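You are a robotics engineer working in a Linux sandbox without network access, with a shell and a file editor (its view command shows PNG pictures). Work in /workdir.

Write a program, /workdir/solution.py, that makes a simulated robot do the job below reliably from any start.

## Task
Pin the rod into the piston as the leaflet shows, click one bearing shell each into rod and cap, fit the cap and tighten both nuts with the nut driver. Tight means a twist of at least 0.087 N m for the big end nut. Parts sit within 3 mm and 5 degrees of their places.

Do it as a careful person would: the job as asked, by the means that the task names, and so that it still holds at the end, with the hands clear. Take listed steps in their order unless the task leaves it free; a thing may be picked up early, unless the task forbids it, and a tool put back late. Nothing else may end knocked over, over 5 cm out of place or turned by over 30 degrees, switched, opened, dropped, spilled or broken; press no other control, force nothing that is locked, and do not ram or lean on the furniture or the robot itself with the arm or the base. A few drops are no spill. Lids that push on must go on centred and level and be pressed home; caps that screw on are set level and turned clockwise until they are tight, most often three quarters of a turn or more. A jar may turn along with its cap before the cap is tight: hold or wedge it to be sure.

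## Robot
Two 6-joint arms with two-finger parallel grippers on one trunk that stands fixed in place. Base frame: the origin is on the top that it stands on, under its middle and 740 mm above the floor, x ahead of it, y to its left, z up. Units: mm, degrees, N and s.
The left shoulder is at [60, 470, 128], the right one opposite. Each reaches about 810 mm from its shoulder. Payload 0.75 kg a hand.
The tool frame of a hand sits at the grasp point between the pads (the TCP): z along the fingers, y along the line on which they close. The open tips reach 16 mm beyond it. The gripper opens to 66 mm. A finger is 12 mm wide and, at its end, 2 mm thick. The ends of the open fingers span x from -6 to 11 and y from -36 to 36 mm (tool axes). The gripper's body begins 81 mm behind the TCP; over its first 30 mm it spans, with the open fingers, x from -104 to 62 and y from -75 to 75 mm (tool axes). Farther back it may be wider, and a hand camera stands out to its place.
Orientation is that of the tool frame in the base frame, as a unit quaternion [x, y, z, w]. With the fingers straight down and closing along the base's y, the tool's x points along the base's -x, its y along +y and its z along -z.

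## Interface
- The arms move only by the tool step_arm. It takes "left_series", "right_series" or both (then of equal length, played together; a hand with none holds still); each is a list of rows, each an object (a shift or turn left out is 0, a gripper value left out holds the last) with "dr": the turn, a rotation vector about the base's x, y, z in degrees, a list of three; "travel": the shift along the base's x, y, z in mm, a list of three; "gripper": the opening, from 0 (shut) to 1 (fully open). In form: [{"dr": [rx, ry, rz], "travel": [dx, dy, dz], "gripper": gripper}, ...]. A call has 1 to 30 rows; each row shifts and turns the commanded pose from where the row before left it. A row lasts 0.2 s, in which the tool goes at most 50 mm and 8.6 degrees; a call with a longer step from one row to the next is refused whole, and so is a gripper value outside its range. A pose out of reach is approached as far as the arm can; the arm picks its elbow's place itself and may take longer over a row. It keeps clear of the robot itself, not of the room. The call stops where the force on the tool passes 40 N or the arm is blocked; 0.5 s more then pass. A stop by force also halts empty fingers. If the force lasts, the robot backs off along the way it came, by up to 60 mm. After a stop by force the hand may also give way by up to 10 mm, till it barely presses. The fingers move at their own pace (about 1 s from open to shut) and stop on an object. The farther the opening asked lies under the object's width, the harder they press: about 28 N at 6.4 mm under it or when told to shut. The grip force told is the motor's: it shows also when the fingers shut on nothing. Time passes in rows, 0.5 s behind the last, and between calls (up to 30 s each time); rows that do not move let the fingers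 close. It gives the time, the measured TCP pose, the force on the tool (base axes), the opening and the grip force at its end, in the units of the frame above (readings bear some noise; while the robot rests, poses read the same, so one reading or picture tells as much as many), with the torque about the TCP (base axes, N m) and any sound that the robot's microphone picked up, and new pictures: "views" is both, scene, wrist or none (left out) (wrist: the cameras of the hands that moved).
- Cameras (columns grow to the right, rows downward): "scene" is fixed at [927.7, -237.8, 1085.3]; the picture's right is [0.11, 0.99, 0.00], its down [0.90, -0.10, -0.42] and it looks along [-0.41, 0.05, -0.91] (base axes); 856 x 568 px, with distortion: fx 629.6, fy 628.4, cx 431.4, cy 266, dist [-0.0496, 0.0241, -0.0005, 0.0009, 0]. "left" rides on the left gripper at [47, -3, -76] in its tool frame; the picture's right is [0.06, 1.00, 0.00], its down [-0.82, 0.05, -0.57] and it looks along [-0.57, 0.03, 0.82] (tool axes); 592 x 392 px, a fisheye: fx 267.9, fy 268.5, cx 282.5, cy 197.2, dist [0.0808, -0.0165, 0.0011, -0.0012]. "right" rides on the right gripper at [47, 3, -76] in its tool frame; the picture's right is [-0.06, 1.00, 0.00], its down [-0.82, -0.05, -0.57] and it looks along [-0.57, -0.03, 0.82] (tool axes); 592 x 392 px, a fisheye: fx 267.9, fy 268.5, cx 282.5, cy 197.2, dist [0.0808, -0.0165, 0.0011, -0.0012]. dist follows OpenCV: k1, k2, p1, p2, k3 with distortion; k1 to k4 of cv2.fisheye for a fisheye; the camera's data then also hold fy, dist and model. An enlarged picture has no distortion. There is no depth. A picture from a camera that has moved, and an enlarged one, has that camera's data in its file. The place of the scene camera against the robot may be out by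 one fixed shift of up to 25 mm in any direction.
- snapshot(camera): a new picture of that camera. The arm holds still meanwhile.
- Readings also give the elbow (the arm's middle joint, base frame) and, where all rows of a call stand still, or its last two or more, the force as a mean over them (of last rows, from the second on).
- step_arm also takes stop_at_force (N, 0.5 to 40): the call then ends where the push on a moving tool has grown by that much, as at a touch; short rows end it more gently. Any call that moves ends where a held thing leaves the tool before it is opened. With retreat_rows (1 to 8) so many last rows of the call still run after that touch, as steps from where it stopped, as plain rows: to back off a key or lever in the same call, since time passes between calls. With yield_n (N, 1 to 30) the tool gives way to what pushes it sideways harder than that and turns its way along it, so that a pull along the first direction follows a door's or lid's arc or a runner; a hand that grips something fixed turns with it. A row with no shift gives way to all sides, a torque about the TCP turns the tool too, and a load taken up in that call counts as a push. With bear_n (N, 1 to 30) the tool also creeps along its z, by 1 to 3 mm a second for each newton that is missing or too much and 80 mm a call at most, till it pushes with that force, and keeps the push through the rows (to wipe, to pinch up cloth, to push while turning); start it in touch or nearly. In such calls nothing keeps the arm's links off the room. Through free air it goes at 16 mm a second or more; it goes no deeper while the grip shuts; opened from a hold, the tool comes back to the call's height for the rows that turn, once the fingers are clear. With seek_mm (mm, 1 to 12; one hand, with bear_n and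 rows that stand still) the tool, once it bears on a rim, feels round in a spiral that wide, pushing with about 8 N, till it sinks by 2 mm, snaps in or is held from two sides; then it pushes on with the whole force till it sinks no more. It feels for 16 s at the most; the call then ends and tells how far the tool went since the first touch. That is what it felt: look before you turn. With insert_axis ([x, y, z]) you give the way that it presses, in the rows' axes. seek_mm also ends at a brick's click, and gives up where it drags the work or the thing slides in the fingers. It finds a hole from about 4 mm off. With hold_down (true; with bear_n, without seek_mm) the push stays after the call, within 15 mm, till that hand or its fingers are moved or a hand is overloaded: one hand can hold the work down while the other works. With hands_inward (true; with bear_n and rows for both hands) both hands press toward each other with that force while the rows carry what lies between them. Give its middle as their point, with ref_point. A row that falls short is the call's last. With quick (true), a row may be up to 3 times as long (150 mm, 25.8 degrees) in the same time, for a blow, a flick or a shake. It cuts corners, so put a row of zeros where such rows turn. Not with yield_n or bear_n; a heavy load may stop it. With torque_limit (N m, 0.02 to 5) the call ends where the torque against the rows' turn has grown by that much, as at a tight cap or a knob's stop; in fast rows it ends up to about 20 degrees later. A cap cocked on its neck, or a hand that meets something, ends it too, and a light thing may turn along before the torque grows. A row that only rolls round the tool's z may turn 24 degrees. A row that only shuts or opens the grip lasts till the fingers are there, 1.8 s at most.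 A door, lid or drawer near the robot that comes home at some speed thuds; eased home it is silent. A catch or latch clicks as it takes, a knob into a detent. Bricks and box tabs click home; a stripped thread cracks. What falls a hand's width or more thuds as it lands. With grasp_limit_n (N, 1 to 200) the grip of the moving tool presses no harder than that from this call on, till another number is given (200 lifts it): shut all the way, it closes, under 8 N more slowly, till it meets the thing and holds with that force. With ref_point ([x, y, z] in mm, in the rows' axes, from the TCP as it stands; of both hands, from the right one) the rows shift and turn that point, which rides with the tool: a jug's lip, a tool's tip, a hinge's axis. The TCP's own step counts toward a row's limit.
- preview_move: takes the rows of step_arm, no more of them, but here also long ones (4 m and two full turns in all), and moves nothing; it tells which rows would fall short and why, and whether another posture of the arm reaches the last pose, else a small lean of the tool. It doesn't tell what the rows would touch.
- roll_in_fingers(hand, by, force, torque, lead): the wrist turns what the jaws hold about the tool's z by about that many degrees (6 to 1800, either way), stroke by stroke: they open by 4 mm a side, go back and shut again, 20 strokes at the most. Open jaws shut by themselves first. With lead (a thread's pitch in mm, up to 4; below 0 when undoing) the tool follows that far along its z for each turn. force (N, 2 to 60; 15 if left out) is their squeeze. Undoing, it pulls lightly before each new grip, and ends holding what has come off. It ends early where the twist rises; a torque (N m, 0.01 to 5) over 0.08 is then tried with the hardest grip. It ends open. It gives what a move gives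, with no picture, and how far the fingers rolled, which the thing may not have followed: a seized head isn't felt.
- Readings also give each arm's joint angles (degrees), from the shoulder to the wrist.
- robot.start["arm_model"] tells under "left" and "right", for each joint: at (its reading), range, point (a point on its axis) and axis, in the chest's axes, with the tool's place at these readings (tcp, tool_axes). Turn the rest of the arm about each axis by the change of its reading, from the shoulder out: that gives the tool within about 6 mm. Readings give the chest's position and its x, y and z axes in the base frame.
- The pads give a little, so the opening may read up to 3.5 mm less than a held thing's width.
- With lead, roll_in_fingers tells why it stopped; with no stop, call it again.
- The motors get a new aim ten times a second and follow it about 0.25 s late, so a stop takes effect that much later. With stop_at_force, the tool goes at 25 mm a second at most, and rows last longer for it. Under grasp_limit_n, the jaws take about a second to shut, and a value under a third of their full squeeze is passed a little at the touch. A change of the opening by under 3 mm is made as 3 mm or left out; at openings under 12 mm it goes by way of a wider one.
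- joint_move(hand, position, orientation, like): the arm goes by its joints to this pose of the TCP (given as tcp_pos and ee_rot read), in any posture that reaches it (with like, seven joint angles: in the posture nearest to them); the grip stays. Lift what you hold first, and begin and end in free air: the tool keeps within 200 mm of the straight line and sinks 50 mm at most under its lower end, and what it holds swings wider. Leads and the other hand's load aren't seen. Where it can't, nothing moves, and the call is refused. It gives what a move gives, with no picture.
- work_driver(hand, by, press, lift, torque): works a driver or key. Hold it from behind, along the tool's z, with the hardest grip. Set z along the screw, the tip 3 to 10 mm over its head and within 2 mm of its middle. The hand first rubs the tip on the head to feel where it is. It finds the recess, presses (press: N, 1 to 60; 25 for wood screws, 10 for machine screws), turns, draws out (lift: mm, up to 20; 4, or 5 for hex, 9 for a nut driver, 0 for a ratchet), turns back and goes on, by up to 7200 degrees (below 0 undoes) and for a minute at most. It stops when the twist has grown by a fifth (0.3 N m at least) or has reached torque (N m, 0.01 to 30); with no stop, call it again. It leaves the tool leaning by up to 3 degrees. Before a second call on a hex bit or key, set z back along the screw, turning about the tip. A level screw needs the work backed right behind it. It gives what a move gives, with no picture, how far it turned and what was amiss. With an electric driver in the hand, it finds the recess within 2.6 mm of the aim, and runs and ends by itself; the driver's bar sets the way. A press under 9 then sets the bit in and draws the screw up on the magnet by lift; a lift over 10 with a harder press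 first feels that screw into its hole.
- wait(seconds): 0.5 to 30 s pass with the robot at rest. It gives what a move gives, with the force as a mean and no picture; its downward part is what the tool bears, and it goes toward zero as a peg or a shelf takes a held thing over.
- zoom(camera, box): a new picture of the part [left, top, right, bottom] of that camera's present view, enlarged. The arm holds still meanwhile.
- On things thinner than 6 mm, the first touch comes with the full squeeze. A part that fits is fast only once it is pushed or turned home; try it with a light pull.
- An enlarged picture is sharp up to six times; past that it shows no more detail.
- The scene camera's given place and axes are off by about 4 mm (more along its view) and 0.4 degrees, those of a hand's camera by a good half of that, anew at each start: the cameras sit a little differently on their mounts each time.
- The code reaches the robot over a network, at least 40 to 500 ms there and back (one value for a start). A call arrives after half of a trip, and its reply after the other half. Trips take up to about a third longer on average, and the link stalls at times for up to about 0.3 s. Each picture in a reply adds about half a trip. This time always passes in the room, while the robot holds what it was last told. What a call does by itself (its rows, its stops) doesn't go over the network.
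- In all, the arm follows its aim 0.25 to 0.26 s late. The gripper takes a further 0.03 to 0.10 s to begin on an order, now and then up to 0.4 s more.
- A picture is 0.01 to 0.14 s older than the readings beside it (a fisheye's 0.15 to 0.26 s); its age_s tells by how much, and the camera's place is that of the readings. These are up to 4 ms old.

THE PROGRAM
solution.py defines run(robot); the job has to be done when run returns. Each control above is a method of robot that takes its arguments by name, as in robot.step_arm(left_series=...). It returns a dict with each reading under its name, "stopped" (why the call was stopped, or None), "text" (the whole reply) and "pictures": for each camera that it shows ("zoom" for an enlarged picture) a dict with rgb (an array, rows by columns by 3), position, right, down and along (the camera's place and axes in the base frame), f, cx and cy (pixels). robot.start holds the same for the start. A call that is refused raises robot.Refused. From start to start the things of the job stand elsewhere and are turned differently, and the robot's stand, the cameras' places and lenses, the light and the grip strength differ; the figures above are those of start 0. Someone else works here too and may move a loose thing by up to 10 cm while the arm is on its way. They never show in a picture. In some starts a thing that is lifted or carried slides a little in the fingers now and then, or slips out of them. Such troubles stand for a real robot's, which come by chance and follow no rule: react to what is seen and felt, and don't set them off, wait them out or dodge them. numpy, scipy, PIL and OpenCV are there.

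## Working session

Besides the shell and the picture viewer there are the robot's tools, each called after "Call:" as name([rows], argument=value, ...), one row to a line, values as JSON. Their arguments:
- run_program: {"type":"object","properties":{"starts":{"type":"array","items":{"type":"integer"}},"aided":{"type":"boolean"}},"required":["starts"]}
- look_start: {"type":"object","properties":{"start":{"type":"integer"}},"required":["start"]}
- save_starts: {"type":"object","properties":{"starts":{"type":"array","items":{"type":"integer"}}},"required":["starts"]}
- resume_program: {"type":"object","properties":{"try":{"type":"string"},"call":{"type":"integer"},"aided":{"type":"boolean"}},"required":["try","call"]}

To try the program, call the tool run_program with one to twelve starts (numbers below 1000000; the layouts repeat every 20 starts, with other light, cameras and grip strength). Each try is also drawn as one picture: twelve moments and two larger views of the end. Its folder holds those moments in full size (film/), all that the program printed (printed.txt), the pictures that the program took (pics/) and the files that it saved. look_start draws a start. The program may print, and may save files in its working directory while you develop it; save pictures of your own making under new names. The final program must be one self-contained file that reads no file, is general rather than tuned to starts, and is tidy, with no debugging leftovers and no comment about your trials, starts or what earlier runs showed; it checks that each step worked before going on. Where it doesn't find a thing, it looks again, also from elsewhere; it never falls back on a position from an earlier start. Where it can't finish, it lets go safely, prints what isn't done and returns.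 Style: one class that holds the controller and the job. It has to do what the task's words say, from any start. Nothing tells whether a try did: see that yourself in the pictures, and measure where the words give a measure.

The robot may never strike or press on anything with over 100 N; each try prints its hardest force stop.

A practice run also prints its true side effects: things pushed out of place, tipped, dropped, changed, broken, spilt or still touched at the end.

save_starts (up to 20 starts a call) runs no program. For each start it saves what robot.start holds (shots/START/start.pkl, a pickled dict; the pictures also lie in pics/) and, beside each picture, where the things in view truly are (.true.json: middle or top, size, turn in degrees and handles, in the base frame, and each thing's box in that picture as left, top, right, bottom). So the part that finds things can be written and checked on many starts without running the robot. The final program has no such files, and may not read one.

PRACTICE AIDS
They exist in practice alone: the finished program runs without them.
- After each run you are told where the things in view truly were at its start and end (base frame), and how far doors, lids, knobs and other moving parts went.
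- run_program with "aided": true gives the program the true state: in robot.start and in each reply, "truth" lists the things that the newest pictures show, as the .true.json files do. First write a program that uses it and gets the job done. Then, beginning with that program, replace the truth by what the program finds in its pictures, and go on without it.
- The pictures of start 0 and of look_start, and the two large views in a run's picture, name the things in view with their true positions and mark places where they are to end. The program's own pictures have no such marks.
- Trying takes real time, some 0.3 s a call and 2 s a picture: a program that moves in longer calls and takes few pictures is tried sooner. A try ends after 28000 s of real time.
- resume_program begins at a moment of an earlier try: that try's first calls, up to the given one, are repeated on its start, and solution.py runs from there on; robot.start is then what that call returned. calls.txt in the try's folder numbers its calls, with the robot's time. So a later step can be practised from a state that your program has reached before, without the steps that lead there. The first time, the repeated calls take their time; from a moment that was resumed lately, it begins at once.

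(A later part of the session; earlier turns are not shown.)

```bash
cd /workdir; cat src/a_geometry.py src/b_models.py
```

```text
import functools
import itertools
from types import SimpleNamespace as Record

import cv2
import numpy as np
from scipy.linalg import block_diag
from scipy.ndimage import maximum_filter
from scipy.spatial.transform import Rotation

X, Y, Z = np.eye(3)


# ---------------------------------------------------------------- poses

def pose(shift=(0, 0, 0), turn=(0, 0, 0)):
    """A 4 x 4 pose from a shift (mm) and a rotation vector (degrees)."""
    out = np.eye(4)
    out[:3, :3] = cv2.Rodrigues(np.radians(np.asarray(turn, float)))[0]
    out[:3, 3] = shift
    return out


def frame(origin, x, y, z):
    out = np.eye(4)
    out[:3] = np.array([x, y, z, origin], float).T
    return out


def inv(T):
    out = np.eye(4)
    out[:3, :3] = T[:3, :3].T
    out[:3, 3] = -T[:3, :3].T @ T[:3, 3]
    return out


def apply(T, points):
    return np.asarray(points, float) @ T[:3, :3].T + T[:3, 3]


def turn_of(T):
    """The rotation vector of a pose, in degrees."""
    return Rotation.from_matrix(T[:3, :3]).as_rotvec(degrees=True)


def twist_of(T):
    """The six numbers from which pose() makes T."""
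    return np.r_[T[:3, 3], turn_of(T)]


def spin(axis, angles):
    """Poses that are turned about axis 0, 1 or 2, one for each angle."""
    c, s = np.cos(np.radians(angles)), np.sin(np.radians(angles))
    i, j = (axis + 1) % 3, (axis + 2) % 3
    out = np.zeros(np.shape(c) + (4, 4)) + np.eye(4)
    out[..., i, i], out[..., i, j], out[..., j, i], out[..., j, j] = c, -s, s, c
    return out


def flattened(T, height=0):
    """The part of a pose that is a slide over the table, with this share of its height."""
    out = spin(2, np.degrees(np.arctan2(T[..., 1, 0] - T[..., 0, 1], T[..., 0, 0] + T[..., 1, 1])))
    out[..., :3, 3] = T[..., :3, 3] * [1, 1, height]
    return out


def unit(v):
    v = np.asarray(v, float)
    return v / np.maximum(np.linalg.norm(v, axis=-1, keepdims=True), 1e-12)


def norm(v):
    return float(np.linalg.norm(v))


# ---------------------------------------------------------------- shapes

def loft(rings, step=1.5, bare=(), crease=24):
    """A solid through rings of corners: its faces as triangles and points along its edges.

    Rings listed in bare give no edges; edges flatter than crease degrees count as outline only.
    """
    rings = np.array(rings, float)
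    along = rings[-1].mean(0) - rings[0].mean(0)
    middle = rings[len(rings) // 2]
    if np.cross(middle, np.roll(middle, -1, 0)).sum(0) @ along < 0:
        rings = rings[:, ::-1]
    ahead = np.roll(rings, -1, 1)
    sides = unit(np.cross(ahead[1:] - rings[:-1], rings[1:] - ahead[:-1]))
    count = rings.shape[1]
    ends = [sign * unit(np.cross(rings[k], ahead[k]).sum(0)) for k, sign in ((0, -1), (-1, 1))]
    normals = np.concatenate([[np.tile(ends[0], (count, 1))], sides, [np.tile(ends[1], (count, 1))]])
    hubs = [np.tile(rings[k].mean(0), (count, 1)) for k in (0, -1)]
    triangles = np.concatenate([
        np.stack([rings[:-1], ahead[:-1], ahead[1:]], 2).reshape(-1, 3, 3),
        np.stack([rings[:-1], ahead[1:], rings[1:]], 2).reshape(-1, 3, 3),
        np.stack([hubs[0], ahead[0], rings[0]], 1), np.stack([hubs[1], rings[-1], ahead[-1]], 1)])
    facing = np.concatenate([sides.reshape(-1, 3)] * 2 + [normals[0], normals[-1]])
    shown = [k for k in range(len(rings)) if k not in bare]
    edges = np.concatenate([
        np.stack([rings, ahead, normals[:-1], normals[1:]], 2)[shown].reshape(-1, 4, 3),
        np.stack([rings[:-1], rings[1:], sides, np.roll(sides, 1, 1)], 2).reshape(-1, 4, 3)])
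    return edge_points(edges, step, crease, triangles, facing)


def edge_points(edges, step, crease, triangles=np.zeros((0, 3, 3)), facing=np.zeros((0, 3))):
    """A shape from edges given as start, end and the normals of the two faces that meet there."""
    counts = np.maximum(1, np.round(np.linalg.norm(edges[:, 1] - edges[:, 0], axis=1) / step)).astype(int)
    a, b, left, right = np.repeat(edges, counts, 0).transpose(1, 0, 2)
    share = np.concatenate([(np.arange(n) + 0.5) / n for n in counts])[:, None]
    return Record(points=a + (b - a) * share, tangents=unit(b - a), left=left, right=right,
                  sharp=(left * right).sum(1) < np.cos(np.radians(crease)),
                  triangles=triangles, facing=facing)


def lift(outline, axis, height):
    """Flat corners as points in the plane at this height along axis 0, 1 or 2."""
    return np.insert(np.asarray(outline, float), axis, height, axis=1)


def prism(outline, axis, low, high, **options):
    return loft([lift(outline, axis, low), lift(outline, axis, high)], **options)


def rectangle(u0, u1, v0, v1):
    return np.array([(u0, v0), (u1, v0), (u1, v1), (u0, v1)], float)


def block(x0, x1, y0, y1, z0, z1, **options):
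    return prism(rectangle(x0, x1, y0, y1), 2, z0, z1, **options)


def arc(radius, start=0, end=360, count=32, centre=(0, 0)):
    angles = np.radians(np.linspace(start, end, count, endpoint=abs(end - start) < 360))
    return np.c_[np.cos(angles), np.sin(angles)] * radius + centre


def lathe(profile, axis, centre=(0, 0), count=32, **options):
    """A turned solid from (radius, height) pairs."""
    return loft([lift(arc(r, count=count, centre=centre), axis, h) for r, h in profile], **options)


def marking(outline, axis, height, side, step=1.5):
    """A closed line on a face, such as the rim of a hole."""
    ring = lift(outline, axis, height)
    normal = np.tile(np.eye(3)[axis] * side, (len(ring), 1))
    shape = edge_points(np.stack([ring, np.roll(ring, -1, 0), normal, normal], 1), step, 0)
    shape.sharp[:] = True
    return shape


def moved(T, shape):
    R = T[:3, :3].T
    return Record(points=apply(T, shape.points), tangents=shape.tangents @ R, left=shape.left @ R,
                  right=shape.right @ R, sharp=shape.sharp, triangles=apply(T, shape.triangles),
                  facing=shape.facing @ R)


def joined(shapes):
    return Record(**{key: np.concatenate([vars(s)[key] for s in shapes]) for key in vars(shapes[0])})


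def trimmed(shape, keep):
    """The same solid with only some of its edge points."""
    return Record(**{key: value if key in ("triangles", "facing") else value[keep]
                     for key, value in vars(shape).items()})


# ---------------------------------------------------------------- pictures

def camera_pose(picture):
    T = frame(picture["position"], picture["right"], picture["down"], picture["along"])
    u, _, v = np.linalg.svd(T[:3, :3])
    T[:3, :3] = u @ v
    return T


def project(picture, points):
    """Pixels of points given in the camera's axes."""
    points = np.asarray(points, float).reshape(-1, 3)
    depth = np.maximum(points[:, 2:], 1e-3)
    flat = points[:, :2] / depth
    k = picture.get("dist")
    if picture.get("model") == "fisheye":
        r = np.maximum(np.linalg.norm(flat, axis=1, keepdims=True), 1e-9)
        a = np.arctan(r)
        flat = flat / r * a * (1 + k[0] * a ** 2 + k[1] * a ** 4 + k[2] * a ** 6 + k[3] * a ** 8)
    elif k is not None:
        r2 = np.minimum((flat ** 2).sum(1, keepdims=True), 2.0)
        x, y = flat[:, :1], flat[:, 1:]
        flat = (flat * (1 + k[0] * r2 + k[1] * r2 ** 2 + k[4] * r2 ** 3)
                + np.c_[2 * k[2] * x * y + k[3] * (r2 + 2 * x * x), k[2] * (r2 + 2 * y * y) + 2 * k[3] * x * y])
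    return flat * [picture["f"], picture.get("fy", picture["f"])] + [picture["cx"], picture["cy"]]


def rays(picture, pixels):
    """Unit directions, in the camera's axes, of pixels."""
    pixels = np.asarray(pixels, float).reshape(-1, 1, 2)
    K = np.array([[picture["f"], 0, picture["cx"]], [0, picture.get("fy", picture["f"]), picture["cy"]], [0, 0, 1]])
    k = np.asarray(picture.get("dist", np.zeros(5)), float)
    undo = cv2.fisheye.undistortPoints if picture.get("model") == "fisheye" else cv2.undistortPoints
    flat = undo(pixels, K, k).reshape(-1, 2)
    return unit(np.c_[flat, np.ones(len(flat))])


def hidden(points, solids, slack=0.6):
    """Which points lie behind one of the solids, all given in the camera's axes."""
    distance = np.linalg.norm(points, axis=1)
    way = (points / distance[:, None]).astype(np.float32)
    out = np.zeros(len(points), bool)
    for triangles, facing in solids:
        offset = (triangles[:, 0] * facing).sum(1)
        front = (offset < -1e-6) & (triangles[:, :, 2].max(1) > 0)
        if not front.any():
            continue
        corners, facing, offset = triangles[front], facing[front], offset[front]
        centre = corners.reshape(-1, 3).mean(0)
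        radius = np.linalg.norm(corners - centre, axis=2).max()
        near = np.nonzero(np.linalg.norm(np.cross(way, centre), axis=1) < radius)[0]
        walls = np.cross(corners, np.roll(corners, -1, 1))
        volume = (walls[:, 0] * corners[:, 2]).sum(1)
        walls = (walls * np.sign(volume)[:, None, None]).astype(np.float32)
        w = way[near]
        i, j = np.nonzero((w @ walls[:, 0].T > 0) & (w @ walls[:, 1].T > 0) & (w @ walls[:, 2].T > 0))
        reach = offset[j] / np.minimum((w[i] * facing[j]).sum(1), -1e-9)
        crossings = -np.sign(volume[j]) * (reach < distance[near[i]] - slack)
        out[near] |= np.bincount(i, crossings, len(near)) > 0.5
    return out


def visible_edges(picture, camera, bodies, spacing=4.0):
    """For each (shape, pose), the numbers of its edge points that the picture should show."""
    height, width = picture["rgb"].shape[:2]
    back = inv(camera)
    local = [back @ T for _, T in bodies]
    solids = [(apply(L, s.triangles), s.facing @ L[:3, :3].T) for (s, _), L in zip(bodies, local)]
    out = []
    for (shape, _), L in zip(bodies, local):
        sight = unit(shape.points - inv(L)[:3, 3])
        a, b = (sight * shape.left).sum(1), (sight * shape.right).sum(1)
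        index = np.nonzero((a * b < 0) | shape.sharp & (np.minimum(a, b) < 0))[0]
        points = apply(L, shape.points[index])
        pixels = project(picture, points)
        keep = ((points[:, 2] > 8) & (unit(points)[:, 2] > 0.47) & (pixels > 4).all(1)
                & (pixels < [width - 5, height - 5]).all(1)
                & (np.abs((sight[index] * shape.tangents[index]).sum(1)) < 0.97))
        index, points, pixels = index[keep], points[keep], pixels[keep]
        keep = ~hidden(points, solids)
        index, pixels = index[keep], pixels[keep]
        out.append(index[np.unique((pixels // spacing) @ [1, 4096], return_index=True)[1]])
    return out


def edge_pixels(picture, L, shape, index):
    """Pixels and picture normals of a shape's edge points, at pose L in the camera's axes."""
    pixels = project(picture, apply(L, shape.points[index]))
    along = unit(project(picture, apply(L, shape.points[index] + 0.05 * shape.tangents[index])) - pixels)
    return pixels, np.c_[-along[:, 1], along[:, 0]]


def edge_image(picture):
    """The picture as the edge search reads it: dark tones lifted, lightly smoothed."""
    if "tones" not in picture:
        picture["tones"] = cv2.GaussianBlur(16 * np.sqrt(picture["rgb"].astype(np.float32) + 6), (0, 0), 0.7)
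    return picture["tones"]


def edge_candidates(picture, pixels, normals, reach, count=4):
    """The strongest edges across each point: their offsets along the normal, and strengths."""
    offsets = np.arange(-reach - 2, reach + 3, dtype=np.float32)
    along = np.c_[normals[:, 1], -normals[:, 0]]
    profile = 0
    for side in (-2.0, -1.0, 0.0, 1.0, 2.0):
        at = ((pixels + side * along)[:, None] + offsets[None, :, None] * normals[:, None]).astype(np.float32)
        profile = profile + cv2.remap(edge_image(picture), at[..., 0], at[..., 1], cv2.INTER_LINEAR,
                                      borderMode=cv2.BORDER_REPLICATE) / 5
    slope = np.sqrt(((profile[:, 2:] - profile[:, :-2]) ** 2).mean(2)) / 2
    before, at, after = slope[:, :-2], slope[:, 1:-1], slope[:, 2:]
    peaks = np.where((at >= before) & (at > after), at, 0)
    best = np.argsort(-peaks, 1)[:, :count]
    shift = (before - after) / np.minimum(2 * (before - 2 * at + after), -1e-6)
    return (np.take_along_axis(shift.clip(-0.5, 0.5), best, 1) + best - reach,
            np.take_along_axis(peaks, best, 1))


# ---------------------------------------------------------------- the things of the job
# The world is the board's frame: its origin lies on the table under the piston's axis, x runs along
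# the wrist pin away from the robot and y along the board towards the nut driver.

BOARD_TOP, PIN_HEIGHT, ROD_LENGTH, STUD_Y, STUD_TOP, CAP_BOSS, NUT_HEIGHT = 15.0, 46.0, 120.0, 31.0, 31.0, 24.0, 9.0
SHELL_BORE, SPLIT_FACE, PITCH, SOCKET_DEPTH, HOLDER_DEPTH = 21.2, 165.3, 1.0, 8.1, 30.0
HOMES = {"piston": (0, 0, 0), "rod": (-70, -160, 151.6), "pin": (60, -150, 34.5), "cap": (-70, 160, 48),
         "shell 1": (60, -270, 46.1), "shell 2": (-40, -270, 46.1), "driver": (20, 280, BOARD_TOP)}
LOADS = {"piston": (3.4, 33), "rod": (4.0, -52), "pin": (0.8, 0), "cap": (1.6, -14), "driver": (0.6, 55)}  # N, and at which z
GROUND_BOXES = np.array([(-900, 900, -1200, 1200, -100, 0), (-170, 130, -340, 340, 0, BOARD_TOP)])


def ground_at(place):
    """The height of the board or the table under a place."""
    return BOARD_TOP * (abs(place[0] + 20) < 150 and abs(place[1]) < 340)


def both_sides(outline):
    outline = np.array(outline, float)
    return np.r_[outline, (outline * [-1, 1])[::-1]]


def mirrored(boxes, axis):
    """Boxes (x0, x1, y0, y1, z0, z1) together with their mirror images."""
    boxes = np.array(boxes, float).reshape(-1, 3, 2)
    images = boxes.copy()
    images[:, axis] = -boxes[:, axis, ::-1]
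    return np.r_[boxes, images].reshape(-1, 6)


def shifted(boxes, x, y):
    return np.array(boxes, float).reshape(-1, 6) + [x, x, y, y, 0, 0]


def blind(shape):
    """A solid that only hides what lies behind it."""
    return trimmed(shape, np.zeros(len(shape.points), bool))


def see_through(shape):
    """The edges of a solid, which hide nothing."""
    return Record(**dict(vars(shape), triangles=shape.triangles[:0], facing=shape.facing[:0]))


def model(shapes, boxes):
    """What a thing looks like, and the boxes that the hands keep out of."""
    return Record(shape=joined(shapes), boxes=np.array(boxes, float).reshape(-1, 6))


def board_model():
    def vee(width, mouth, top, bottom):
        return [(width, BOARD_TOP), (width, top), (mouth, top), (0, bottom), (-mouth, top), (-width, top),
                (-width, BOARD_TOP)]

    def at(name, *shapes):
        return moved(pose((*HOMES[name][:2], 0)), joined(shapes))

    shapes = [prism(rectangle(-170, 130, -340, 340), 2, 0, 13.5, step=4, bare=(0,)),
              marking(rectangle(108.8, 125, -85, 85), 2, 15.2, 1, step=3), block(-46, 46, -56, 56, 15, 29)]
    for s in (-1, 1):
        shapes.append(prism(np.array([(40.2, 29), (56, 29), (56, 161), (44, 161), (40.2, 153)]) * [s, 1], 0, -22, 22))
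        shapes += [prism(np.array([(11.2, 133), (22, 133), (22, 161), (15, 161), (11.2, 153)]) * [t, 1],
                         1, s * 32, s * 40.2) for t in (-1, 1)]
        shapes += [at("rod", block(-20.8, 20.8, s * 27.1, s * 39.7, 15, 129.3)),
                   at("pin", prism(vee(16.4, 8.3, 31, 23), 0, s * 12, s * 20))]
    shapes += [at("rod", block(-20.8, 20.8, -27.1, 27.1, 15, 42.7)), at("cap", block(-15.8, 15.8, -34.9, 34.9, 15, 18.3)),
               at("driver", block(-20, 20, -20, 20, 15, 45), marking(arc(8.65), 2, 45, 1))]
    shapes += [at(name, prism(vee(29.3, 21.2, 37, 16), 0, -6, 6)) for name in ("shell 1", "shell 2")]
    boxes = [[(-46, 46, -56, 56, 0, 29), (57, 63, 137, 143, 0, 20), (57, 63, 187, 193, 0, 20)],
             mirrored([(-22, 22, 40.2, 56, 0, 161), *mirrored([(11.2, 22, 32, 45, 133, 161)], 0)], 1),
             shifted([*mirrored([(-21, 21, 27, 40, 0, 130)], 1), (-21, 21, -40, 40, 0, 43)], *HOMES["rod"][:2]),
             shifted(mirrored([(12, 20, -16.4, 16.4, 0, 31)], 0), *HOMES["pin"][:2]),
             shifted((-16, 16, -35, 35, 0, 19), *HOMES["cap"][:2]),
             shifted((-20, 20, -20, 20, 0, 45), *HOMES["driver"][:2])]
    boxes += [shifted((-6, 6, -29.3, 29.3, 0, 37), *HOMES[name][:2]) for name in ("shell 1", "shell 2")]
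    return model(shapes, np.concatenate(boxes))


def piston_model():
    """It stands on its crown. A ring shuts the bore at -x, so the pin goes in at +x."""
    shapes = [lathe([(36, 15), (36, 30)], 2, count=48), marking(arc(7, centre=(0, PIN_HEIGHT)), 0, -28.8, -1)]
    for s in (-1, 1):
        boss = both_sides([(18, 30), (15.8, 55), (8, 62)])
        shapes += [see_through(prism(boss, 0, s * 10.9, s * 29)), blind(prism(boss, 0, s * 10.9, s * 27)),
                   marking(arc(10.15, centre=(0, PIN_HEIGHT)), 0, s * 29, s),
                   marking(arc(9.1, centre=(0, PIN_HEIGHT)), 0, s * 10.9, -s),
                   prism(np.r_[arc(36, 50.3, 129.7, 11), arc(31.8, 136.3, 43.7, 11)] * [1, s], 2, 30, 67)]
        webs = joined([block(s * 20, s * 22.9, t * 15, t * 24.5, 30, 56) for t in (-1, 1)])
        shapes.append(trimmed(webs, (webs.points[:, 2] > 55.9) & (np.abs(np.abs(webs.points[:, 1]) - 19) < 3.5)))
    return model(shapes, [(-35, 35, -10, 10, 15, 30), (-30, 30, -20, 20, 15, 30),
                          *mirrored([(10.9, 29, -16.5, 16.5, 15, 55), (10.9, 29, -11, 11, 15, 62),
                                     (20, 23, -25, 25, 15, 56)], 0),
                          *mirrored([(-23, 23, 22, 29, 15, 67), (-14, 14, 29, 36, 15, 67), (-20, 20, 29, 33, 15, 67)], 1)])


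def rod_model():
    """Its origin is the middle of the big end; z runs along the studs and x along the bores."""
    big_end = np.r_[[(12, -40.1), (26.3, -21.7), (39, -21.7), (39, 0)], arc(23.5, 0, -180, 25),
                    [(-39, 0), (-39, -21.7), (-26.3, -21.7), (-12, -40.1)]]
    shapes = [prism(big_end, 0, -10, 10, step=1), prism(both_sides([(12, -40.1), (8.1, -106.9)]), 0, -7, 7),
              lathe([(15.5, -10), (15.5, 10)], 0, (0, -ROD_LENGTH), step=1)]
    for s in (-1, 1):
        shapes += [lathe([(3, 0), (3, STUD_TOP - 1), (2, STUD_TOP)], 2, (0, s * STUD_Y), 16, step=0.7, crease=50),
                   marking(arc(9.1, centre=(0, -ROD_LENGTH)), 0, s * 10, s)]
    return model(shapes, [(-10, 10, -15.5, 15.5, -135.5, -104.5), (-7, 7, -11, 11, -105, -40),
                          (-10, 10, -22, 22, -40, -22),
                          *mirrored([(-10, 10, 22, 39, -22, 0), (-3, 3, 28, 34, 0, STUD_TOP)], 1)])


def cap_model():
    """Its origin is the middle of its bore; z points out of the split face."""
    arch = prism(np.r_[[(17.5, -29), (21.5, -24), (23.51, -24)], arc(23.5, 0, -180, 25),
                       [(-23.51, -24), (-21.5, -24), (-17.5, -29)]], 0, -10, 10, step=1)
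    shapes = [trimmed(arch, (np.abs(arch.points[:, 1]) < 23.2) | (arch.points[:, 2] > -3))]
    for s in (-1, 1):
        boss = prism(both_sides([(10, 23.5), (10, 35), (5, 39)]) * [1, s], 2, -CAP_BOSS, 0, step=1)
        hole = arc(3.45, count=16, centre=(0, s * STUD_Y))
        shapes += [trimmed(boss, np.abs(boss.points[:, 1]) > 23.8), marking(hole, 2, 0, 1), marking(hole, 2, -CAP_BOSS, -1)]
    return model(shapes, [(-10, 10, -21, 21, -29, -22), *mirrored([(-10, 10, 21, 39, -CAP_BOSS, 0)], 1)])


def shell_model():
    """It lies in its frame as the cap does."""
    return model([prism(np.r_[arc(23.5, 0, -180, 25), arc(SHELL_BORE, -180, 0, 25)], 0, -10.2, 10.2, step=1)]
                 + [marking(rectangle(-10.2, 10.2, s * SHELL_BORE, s * 22.3), 2, 0, 1, step=1) for s in (-1, 1)],
                 [(-10.2, 10.2, -15, 15, -23.5, -SHELL_BORE), *mirrored([(-10.2, 10.2, 17, 23.5, -16, 0)], 1)])


def pin_model():
    return model([lathe([(7.6, -28), (9, -25.75), (9, 25.75), (7.6, 28)], 0, step=1, crease=50)]
                 + [marking(arc(5.43), 0, s * 28, s) for s in (-1, 1)], (-28, 28, -9, 9, -9, 9))


def hexagon(across, height):
    """Its flats face along x."""
    return lift(arc(across / np.sqrt(3), 30, 390, 6), 2, height)


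def nut_model():
    holes = [marking(arc(3.1, count=24), 2, height, side, step=0.5) for height, side in ((0, -1), (NUT_HEIGHT, 1))]
    return model([loft([hexagon(10, 0), hexagon(10, NUT_HEIGHT)], step=0.5), *holes], (-5, 5, -5.5, 5.5, 0, NUT_HEIGHT))


def driver_model():
    """Its origin is the mouth of the socket, whose corners point along x; z runs up to the handle."""
    lobes = arc(1, count=36) * (1 - 0.07 * np.cos(np.radians(np.arange(36) * 60)))[:, None]
    handle = [lift(lobes * r, 2, z) for r, z in ((8.5, 39.2), (14.9, 45.9), (14.9, 91.8), (11.4, 98))]
    return model([loft(handle, crease=40, bare=(1, 2)), lathe([(4.3, 18.4), (4.3, 39.2)], 2, bare=(0,)),
                  lathe([(7.8, 0), (7.8, 18.4), (6.3, 19.9)], 2, step=1, crease=60)],
                 [(-15, 15, -15, 15, 39, 98), (-7.5, 7.5, -7.5, 7.5, 0, 39)])


def leaflet_model():
    """Its frame lies in its face: the origin is the middle of the foot edge and z runs up the page."""
    card = block(-2, 0, -210, 210, 0, 304, step=6)
    return model([trimmed(card, card.points[:, 0] > -0.5), marking(rectangle(-202, 202, 7, 273), 0, 0.1, 1, step=8)],
                 [(-8, 0, -210, 210, 0, 304), (-90, 0, -210, 210, 0, 130)])


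ON_SIDE = spin(1, 90)
RESTS = {  # the poses in which a part lies on flat ground, each with the turn after which it looks the same
    "piston": [(pose(-BOARD_TOP * Z), 180)], "rod": [(pose((52, 0, 10)) @ ON_SIDE, 360)],
    "pin": [(pose(9 * Z, -90 * Z), 180), (pose(28 * Z, -90 * Y), 1)],
    "cap": [(pose((14, 0, 10)) @ ON_SIDE, 360), (spin(0, 180), 180), (pose(29 * Z), 180)],
    "shell": [(pose((14, 0, 10.2)) @ ON_SIDE, 360), (spin(0, 180), 180), (pose(23.5 * Z), 180)],
    "driver": [(pose((0, 55, 13.8), 90 * X), 360)], "nut": [(np.eye(4), 60), (pose((0, -4.5, 5), 90 * Z) @ ON_SIDE, 180)]}
LEAFLET_LEAN = pose((96, 0, 1), (0, -29.5, 0))


# ---------------------------------------------------------------- the hand, in the tool's axes

PAD = np.array([3.3, 0, 16.1])
FINGER_SECTIONS = [(16.1, -1.6, 8.2, 0, 0.8), (0, -7.3, 11.3, 1.7, 7.1), (-25, -16.4, 16.4, 4.3, 19.7),
                   (-40, -21.8, 19, 5.8, 26), (-46, -24, 24, 6.4, 42), (-76, -30, 22, 9, 42)]
FINGER_EDGES = [((8.23, 0.05, 16.43), (-1.6, -0.19, 15.83)), ((-1.6, -0.19, 15.83), (-19.2, 4.72, -32.8)),
                ((9.48, -0.06, 13.9), (15.86, 17.55, -20.9)), ((1.7, 1.9, -2.2), (-10.5, 5.24, -36.3)),
                ((2.1, 1.86, -1.8), (6.01, 4.0, -22.6)), ((9.0, 0.5, 12.3), (15.3, 4.08, -20.9))]
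PALM_BOXES = np.array([(-22, 22, -76, 76, -111, -76), (34, 63, -17, 17, -98, -66), (-119, -60, -28, 28, -146, -89),
                       (-62, 36, -26, 26, -200, -105)], float)
CAMERA_MOUNTS = {"left": pose((47.1, -2.8, -75.5), (-28.07, -26.4, 83.6)),
                 "right": pose((46.94, 2.83, -76.07), (-26.84, -28.52, 90.2))}


def finger_rings(gap, side):
    return np.array([lift(rectangle(x0, x1, side * (gap / 2 + y0), side * (gap / 2 + y1)), 2, z)
                     for z, x0, x1, y0, y1 in FINGER_SECTIONS])


def hand_boxes(gap):
    fingers = [(b[1], b[2], gap / 2 + a[3], gap / 2 + b[4], b[0], a[0])
               for a, b in zip(FINGER_SECTIONS, FINGER_SECTIONS[1:])]
    return np.r_[PALM_BOXES, mirrored(fingers, 1)]


@functools.cache
def hand_shape(gap):
    """The hand as something that hides things."""
    return blind(joined([loft(finger_rings(gap, s) * [1.04, 1, 1] + [0, 0, 0.6], step=99) for s in (-1, 1)]
                        + [block(*box, step=99) for box in PALM_BOXES[[0, 2, 3]]]))


def finger_lines(gap):
    """The edges of the fingers that the hand's own camera always sees."""
    lines = np.array([(np.array(line) + [0, gap / 2, 0]) * [1, s, 1] for line in FINGER_EDGES for s in (-1, 1)])
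    shape = edge_points(np.concatenate([lines, np.tile(X, (len(lines), 2, 1))], 1), 1.0, 0)
    shape.left = shape.right = unit(CAMERA_MOUNTS["left"][:3, 3] - shape.points)
    shape.sharp[:] = True
    return shape
```

```bash
cd /workdir; cat src/d_arm.py
```

```text
# ---------------------------------------------------------------- the arms
# A posture is six joint angles in degrees, told as for the right arm. Functions of postures take any number of them.

SIDES = ("left", "right")
OTHER = {"left": "right", "right": "left"}
SHOULDERS = {"left": np.array([60.0, 470, 128]), "right": np.array([60.0, -470, 128])}
ELBOW, FOREARM, HAND_LENGTH = np.array([60.0, 0, 300]), 300.0, 199.7
JOINT_RANGE = np.array([(-150, 150), (-95, 64), (33, 165), (-168, 168), (12, 112), (-168, 168)], float)
JOINT_SIGNS = {"left": np.array([-1, 1, 1, -1, 1, -1]), "right": np.ones(6)}
LEVERS = np.array([9, 9, 7, 3, 4, 2.0])
COMPLIANCE = np.array([0.55, 0.2, 0.18, 0.73, 0.39, 2.6])
ARM_BOXES = [np.array([(-14, 20, -18, 18, 60, 282), (-16, 70, -38, 38, 282, 318)], float),
             np.array([(-15, 15, -45, 45, -14, 30), (-25, 25, -25, 25, 30, 170), (-32, 32, -32, 32, 170, 320)], float)]
ROOM_BOXES = np.array([(-70, 70, -70, 70, 0, 900), (-300, 480, -1100, -640, 0, 320)], float)
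FOOT_BOXES = np.array([(-100, 100, -100, 100, -128, -90), (-55, 55, -55, 55, -90, 45)], float)


def links(side, posture):
    """The poses of upper arm, forearm and tool in the base frame."""
    q = np.asarray(posture, float).T
    upper = pose(SHOULDERS[side]) @ spin(2, q[0]) @ spin(1, q[1])
    fore = upper @ pose(ELBOW) @ spin(1, q[2])
    return upper, fore, fore @ pose(FOREARM * Z) @ spin(2, q[3]) @ spin(1, q[4]) @ spin(2, q[5]) @ pose(HAND_LENGTH * Z)


def tool_pose(side, posture):
    return links(side, posture)[2]


def jacobian(side, posture):
    """The tool's twist, in its own axes, for a degree of each joint."""
    back = inv(tool_pose(side, posture))
    return np.array([twist_of(back @ T) * 100 for T in tool_pose(side, posture + 0.01 * np.eye(6))]).T


def posture_for(side, T):
    """The posture that gives the tool this pose in the base frame, with a straight elbow where it is too far."""
    x, y, z = (T[..., :3, 3] - HAND_LENGTH * T[..., :3, 2] - SHOULDERS[side]).T
    upper, offset = norm(ELBOW), np.degrees(np.arctan2(ELBOW[0], ELBOW[2]))
    bend = np.arccos(np.clip((x * x + y * y + z * z - upper ** 2 - FOREARM ** 2) / (2 * upper * FOREARM), -1, 1))
    lean = np.arctan2(np.hypot(x, y), z) - np.arctan2(FOREARM * np.sin(bend), upper + FOREARM * np.cos(bend))
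    heading, lean, bend = np.degrees([np.arctan2(y, x), lean, bend])
    W = spin(1, -lean - bend) @ spin(2, -heading) @ T
    wrist = np.degrees([np.arctan2(W[..., 1, 2], W[..., 0, 2]), np.arccos(W[..., 2, 2].clip(-1, 1)),
                        np.arctan2(W[..., 2, 1], -W[..., 2, 0])])
    return np.array([heading, lean - offset, bend + offset, *wrist]).T


def joint_room(posture):
    """How many degrees the nearest joint is from the end of its range."""
    return np.minimum(posture - JOINT_RANGE[:, 0], JOINT_RANGE[:, 1] - posture).min(-1)


def sag(posture):
    """How far the joints hang beyond their command under the arm's weight."""
    upper, fore, tool = (T[..., :3, :3] for T in links("right", posture))
    hand, across = tool @ [-0.1, 0, 1], upper[..., 1]
    axes = Z, across, across, fore[..., 2], unit(np.cross(fore[..., 2], tool[..., 2])), tool[..., 2]
    loads = (hand, upper @ [0.21, 0, 0.83] + 0.56 * fore[..., 2] + 0.13 * hand, 0.44 * fore[..., 2] + 0.09 * hand,
             0.43 * hand, 0.23 * hand, 1.7 * hand)
    return np.stack([np.cross(load, axis)[..., 2] for axis, load in zip(axes, loads)], -1)


def slack(posture, moves):
    """How far the command has to lead each joint to get it through its friction, on moves of this size."""
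    full = [0.15, 0.28, 0.48, 0.19, 0.23, 0.18] + np.abs(sag(posture)) * [0, 0.5, 0, 0.2, 0, 0]
    return full - [-0.02, 0.12, 0.16, 0.16, 0.15, 0.1] * np.exp(-np.abs(moves) / [0.15, 0.2, 0.3, 0.3, 0.3, 0.3])


def give(side, posture, force, point=PAD):
    """How far the joints give under a force, told in the tool's axes, on a point of the tool."""
    return COMPLIANCE * (jacobian(side, posture).T @ np.r_[force * 0.0573, np.cross(point, force) / 1000])


def read_pose(reply, side):
    return pose(reply[side + "_tcp_pos"], Rotation.from_quat(reply[side + "_ee_rot"]).as_rotvec(degrees=True))


def read_posture(reply, side):
    """The joint readings, made finer by the reading of the tool's pose."""
    q = np.delete(np.array(reply[side + "_joint angles"], float), 2) * JOINT_SIGNS[side]
    weights = 1 / np.array([0.1, 0.1, 0.1, 0.04, 0.04, 0.04])
    miss = twist_of(inv(tool_pose(side, q)) @ read_pose(reply, side))
    return q + np.linalg.lstsq(np.r_[jacobian(side, q) * weights[:, None], np.eye(6) / 0.04],
                               np.r_[miss * weights, np.zeros(6)], rcond=None)[0]


# ---------------------------------------------------------------- keeping clear

def box_points(boxes, step):
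    """Points all over the faces of boxes."""
    out = []
    for box in boxes:
        grid = np.stack(np.meshgrid(*[np.linspace(a, b, int((b - a) / step) + 2) for a, b in box.reshape(3, 2)]), -1)
        grid = grid.reshape(-1, 3)
        out.append(grid[np.isclose(np.repeat(grid, 2, 1), box).any(1)])
    return np.concatenate(out)


def bundled(points, pads, size=16):
    """A body of points, each with a padding, sorted into small bundles that can be passed over when far."""
    groups = [np.arange(len(points))]
    while max(map(len, groups)) > size:
        group = groups.pop(int(np.argmax([len(g) for g in groups])))
        groups += np.array_split(group[np.argsort(points[group, np.ptp(points[group], axis=0).argmax()])], 2)
    index = np.array([np.resize(g, size) for g in groups])
    points, pads = points[index].astype(np.float32), np.broadcast_to(pads, len(points))[index].astype(np.float32)
    centres = points.mean(1)
    return Record(points=points, pads=pads, centres=centres,
                  radii=(np.linalg.norm(points - centres[:, None], axis=2) + pads).max(1))


@functools.cache
def hand_body(gap):
    """The hand, padded the more the farther from the fingertips."""
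    heights = np.r_[16.1, 13:-10:-3, -12:-77:-6]
    sections = np.array(FINGER_SECTIONS)[::-1]
    sections = np.array([heights] + [np.interp(heights, sections[:, 0], sections[:, k]) for k in range(1, 5)]).T
    points = [box_points([np.array([x0, x1, gap / 2 + y0, gap / 2 + y1, z, z])], 4 if z > -12 else 9)
              for z, x0, x1, y0, y1 in sections]
    points = np.unique(np.concatenate(points), axis=0)
    points = np.r_[points, points * [1, -1, 1], box_points(PALM_BOXES, 16)]
    return bundled(points, 0.045 * (PAD[2] - points[:, 2]))


def forearm_body():
    """A flat fork at the elbow, and round from there on."""
    fork, axis = box_points(ARM_BOXES[1][:1], 22), np.outer(np.linspace(30, 300, 28), Z)
    return bundled(np.r_[fork, axis], np.r_[np.full(len(fork), 5), np.interp(axis[:, 2], (100, 190), (30, 39))])


ARM_BODIES = [bundled(box_points(ARM_BOXES[0], 22), 6.0), forearm_body()]


def obstacles(placed):
    """(pose, boxes) pairs as the ways into each box's own frame and its half sizes."""
    boxes = [(T, box.reshape(3, 2)) for T, some in placed for box in np.asarray(some, float).reshape(-1, 6)]
    return Record(back=np.array([inv(T @ pose(box.mean(1))) for T, box in boxes], np.float32)[:, :3],
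                  half=np.array([np.ptp(box, axis=1) / 2 for _, box in boxes], np.float32))


def box_distance(points, half):
    beyond = np.abs(points) - half
    outside = np.maximum(beyond, 0)
    inside = np.minimum(np.maximum(np.maximum(beyond[..., 0], beyond[..., 1]), beyond[..., 2]), 0)
    return np.sqrt(np.einsum("...i,...i", outside, outside)) + inside


def clearance(poses, body, boxes, far):
    """How near a body comes to the boxes at each of its poses, up to the distance far."""
    poses = poses.reshape(-1, 1, 4, 4)
    if len(poses) > 1000:
        return np.concatenate([clearance(some, body, boxes, far) for some in np.array_split(poses, len(poses) // 500)])
    local = boxes.back @ poses.astype(np.float32)
    out = np.full(len(local), float(far))
    middle = body.centres.mean(0)
    size = (np.linalg.norm(body.centres - middle, axis=1) + body.radii).max()
    n, b = np.nonzero(box_distance(local[..., :3] @ middle + local[..., 3], boxes.half) < size + far)
    R, shift, half = local[n, b, :, :3].transpose(0, 2, 1), local[n, b, None, :, 3], boxes.half[b, None]
    k, c = np.nonzero(box_distance(body.centres @ R + shift, half) < body.radii + far)
    np.minimum.at(out, n[k], (box_distance(body.points[c] @ R[k] + shift[k], half[k]) - body.pads[c]).min(1))
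    return out


OWN_FOREARM = obstacles([(np.eye(4), (-25, 25, -25, 25, 0, 215))])


def arm_clearance(side, postures, base, boxes, far):
    """How near the links of an arm on this base come to the boxes, or its hand to them."""
    upper, fore, tool = links(side, np.atleast_2d(postures))
    return np.min([clearance(base @ upper, ARM_BODIES[0], boxes, far), clearance(base @ fore, ARM_BODIES[1], boxes, far),
                   clearance(np.linalg.solve(fore, tool), hand_body(66), OWN_FOREARM, max(far - 20, 0)) + 20], 0)


def between(a, b, step):
    """Postures from a to b, without a, about step mm apart."""
    return np.linspace(a, b, int(norm((b - a) * LEVERS) / step) + 2)[1:]


def plan_path(start, goal, room, margin):
    """Postures between which the arm can go straight and keep the margin (less near ends that have less), or None."""
    ends = np.array([start, goal])
    have = room(ends) - 0.5
    dice = np.random.default_rng(0)

    def free_part(a, b):
        way = between(a, b, 14)
        away = np.linalg.norm((way[:, None] - ends) * LEVERS, axis=2)
        good = room(way) >= np.minimum(margin, (have + 0.15 * np.maximum(away - 25, 0)).min(1))
        return way if good.all() else way[:good.argmin()]

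    def free(a, b):
        way = free_part(a, b)
        return len(way) and np.allclose(way[-1], b)

    def grow(tree, aim):
        near = min(tree, key=lambda path: norm((path[-1] - aim) * LEVERS))
        way = free_part(near[-1], aim)
        arrived = len(way) and np.allclose(way[-1], aim)
        if len(way) > 2 or arrived:
            tree.append(near + [way[-1 if arrived else -2]])
        return arrived

    trees = [[start]], [[goal]]
    path = [start, goal] if free(start, goal) else None
    for count in range(400 * (path is None)):
        tree, other = trees[count % 2], trees[1 - count % 2]
        aim = start + (goal - start) * dice.random() + dice.normal(size=6) * (40 + count) / np.sqrt(LEVERS * 3)
        aim = (aim - [0, 15, 0, 0, 0, 0]).clip(*JOINT_RANGE.T)
        grow(tree, aim)
        if len(tree) > 1 and grow(other, tree[-1][-1]):
            path = trees[0][-1] + trees[1][-1][-2::-1]
            break
    for _ in range(30 * (path is not None and len(path) > 2)):
        i, j = np.sort(dice.choice(len(path) - 1, 2, replace=False))
        a, b = (path[k] + (path[k + 1] - path[k]) * share
                for k, share in zip((i, j), dice.uniform(-0.3, 1.3, 2).clip(0, 1)))
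        if free(a, b):
            path = path[:i + 1] + [a, b] + path[j + 1:]
    return path
```

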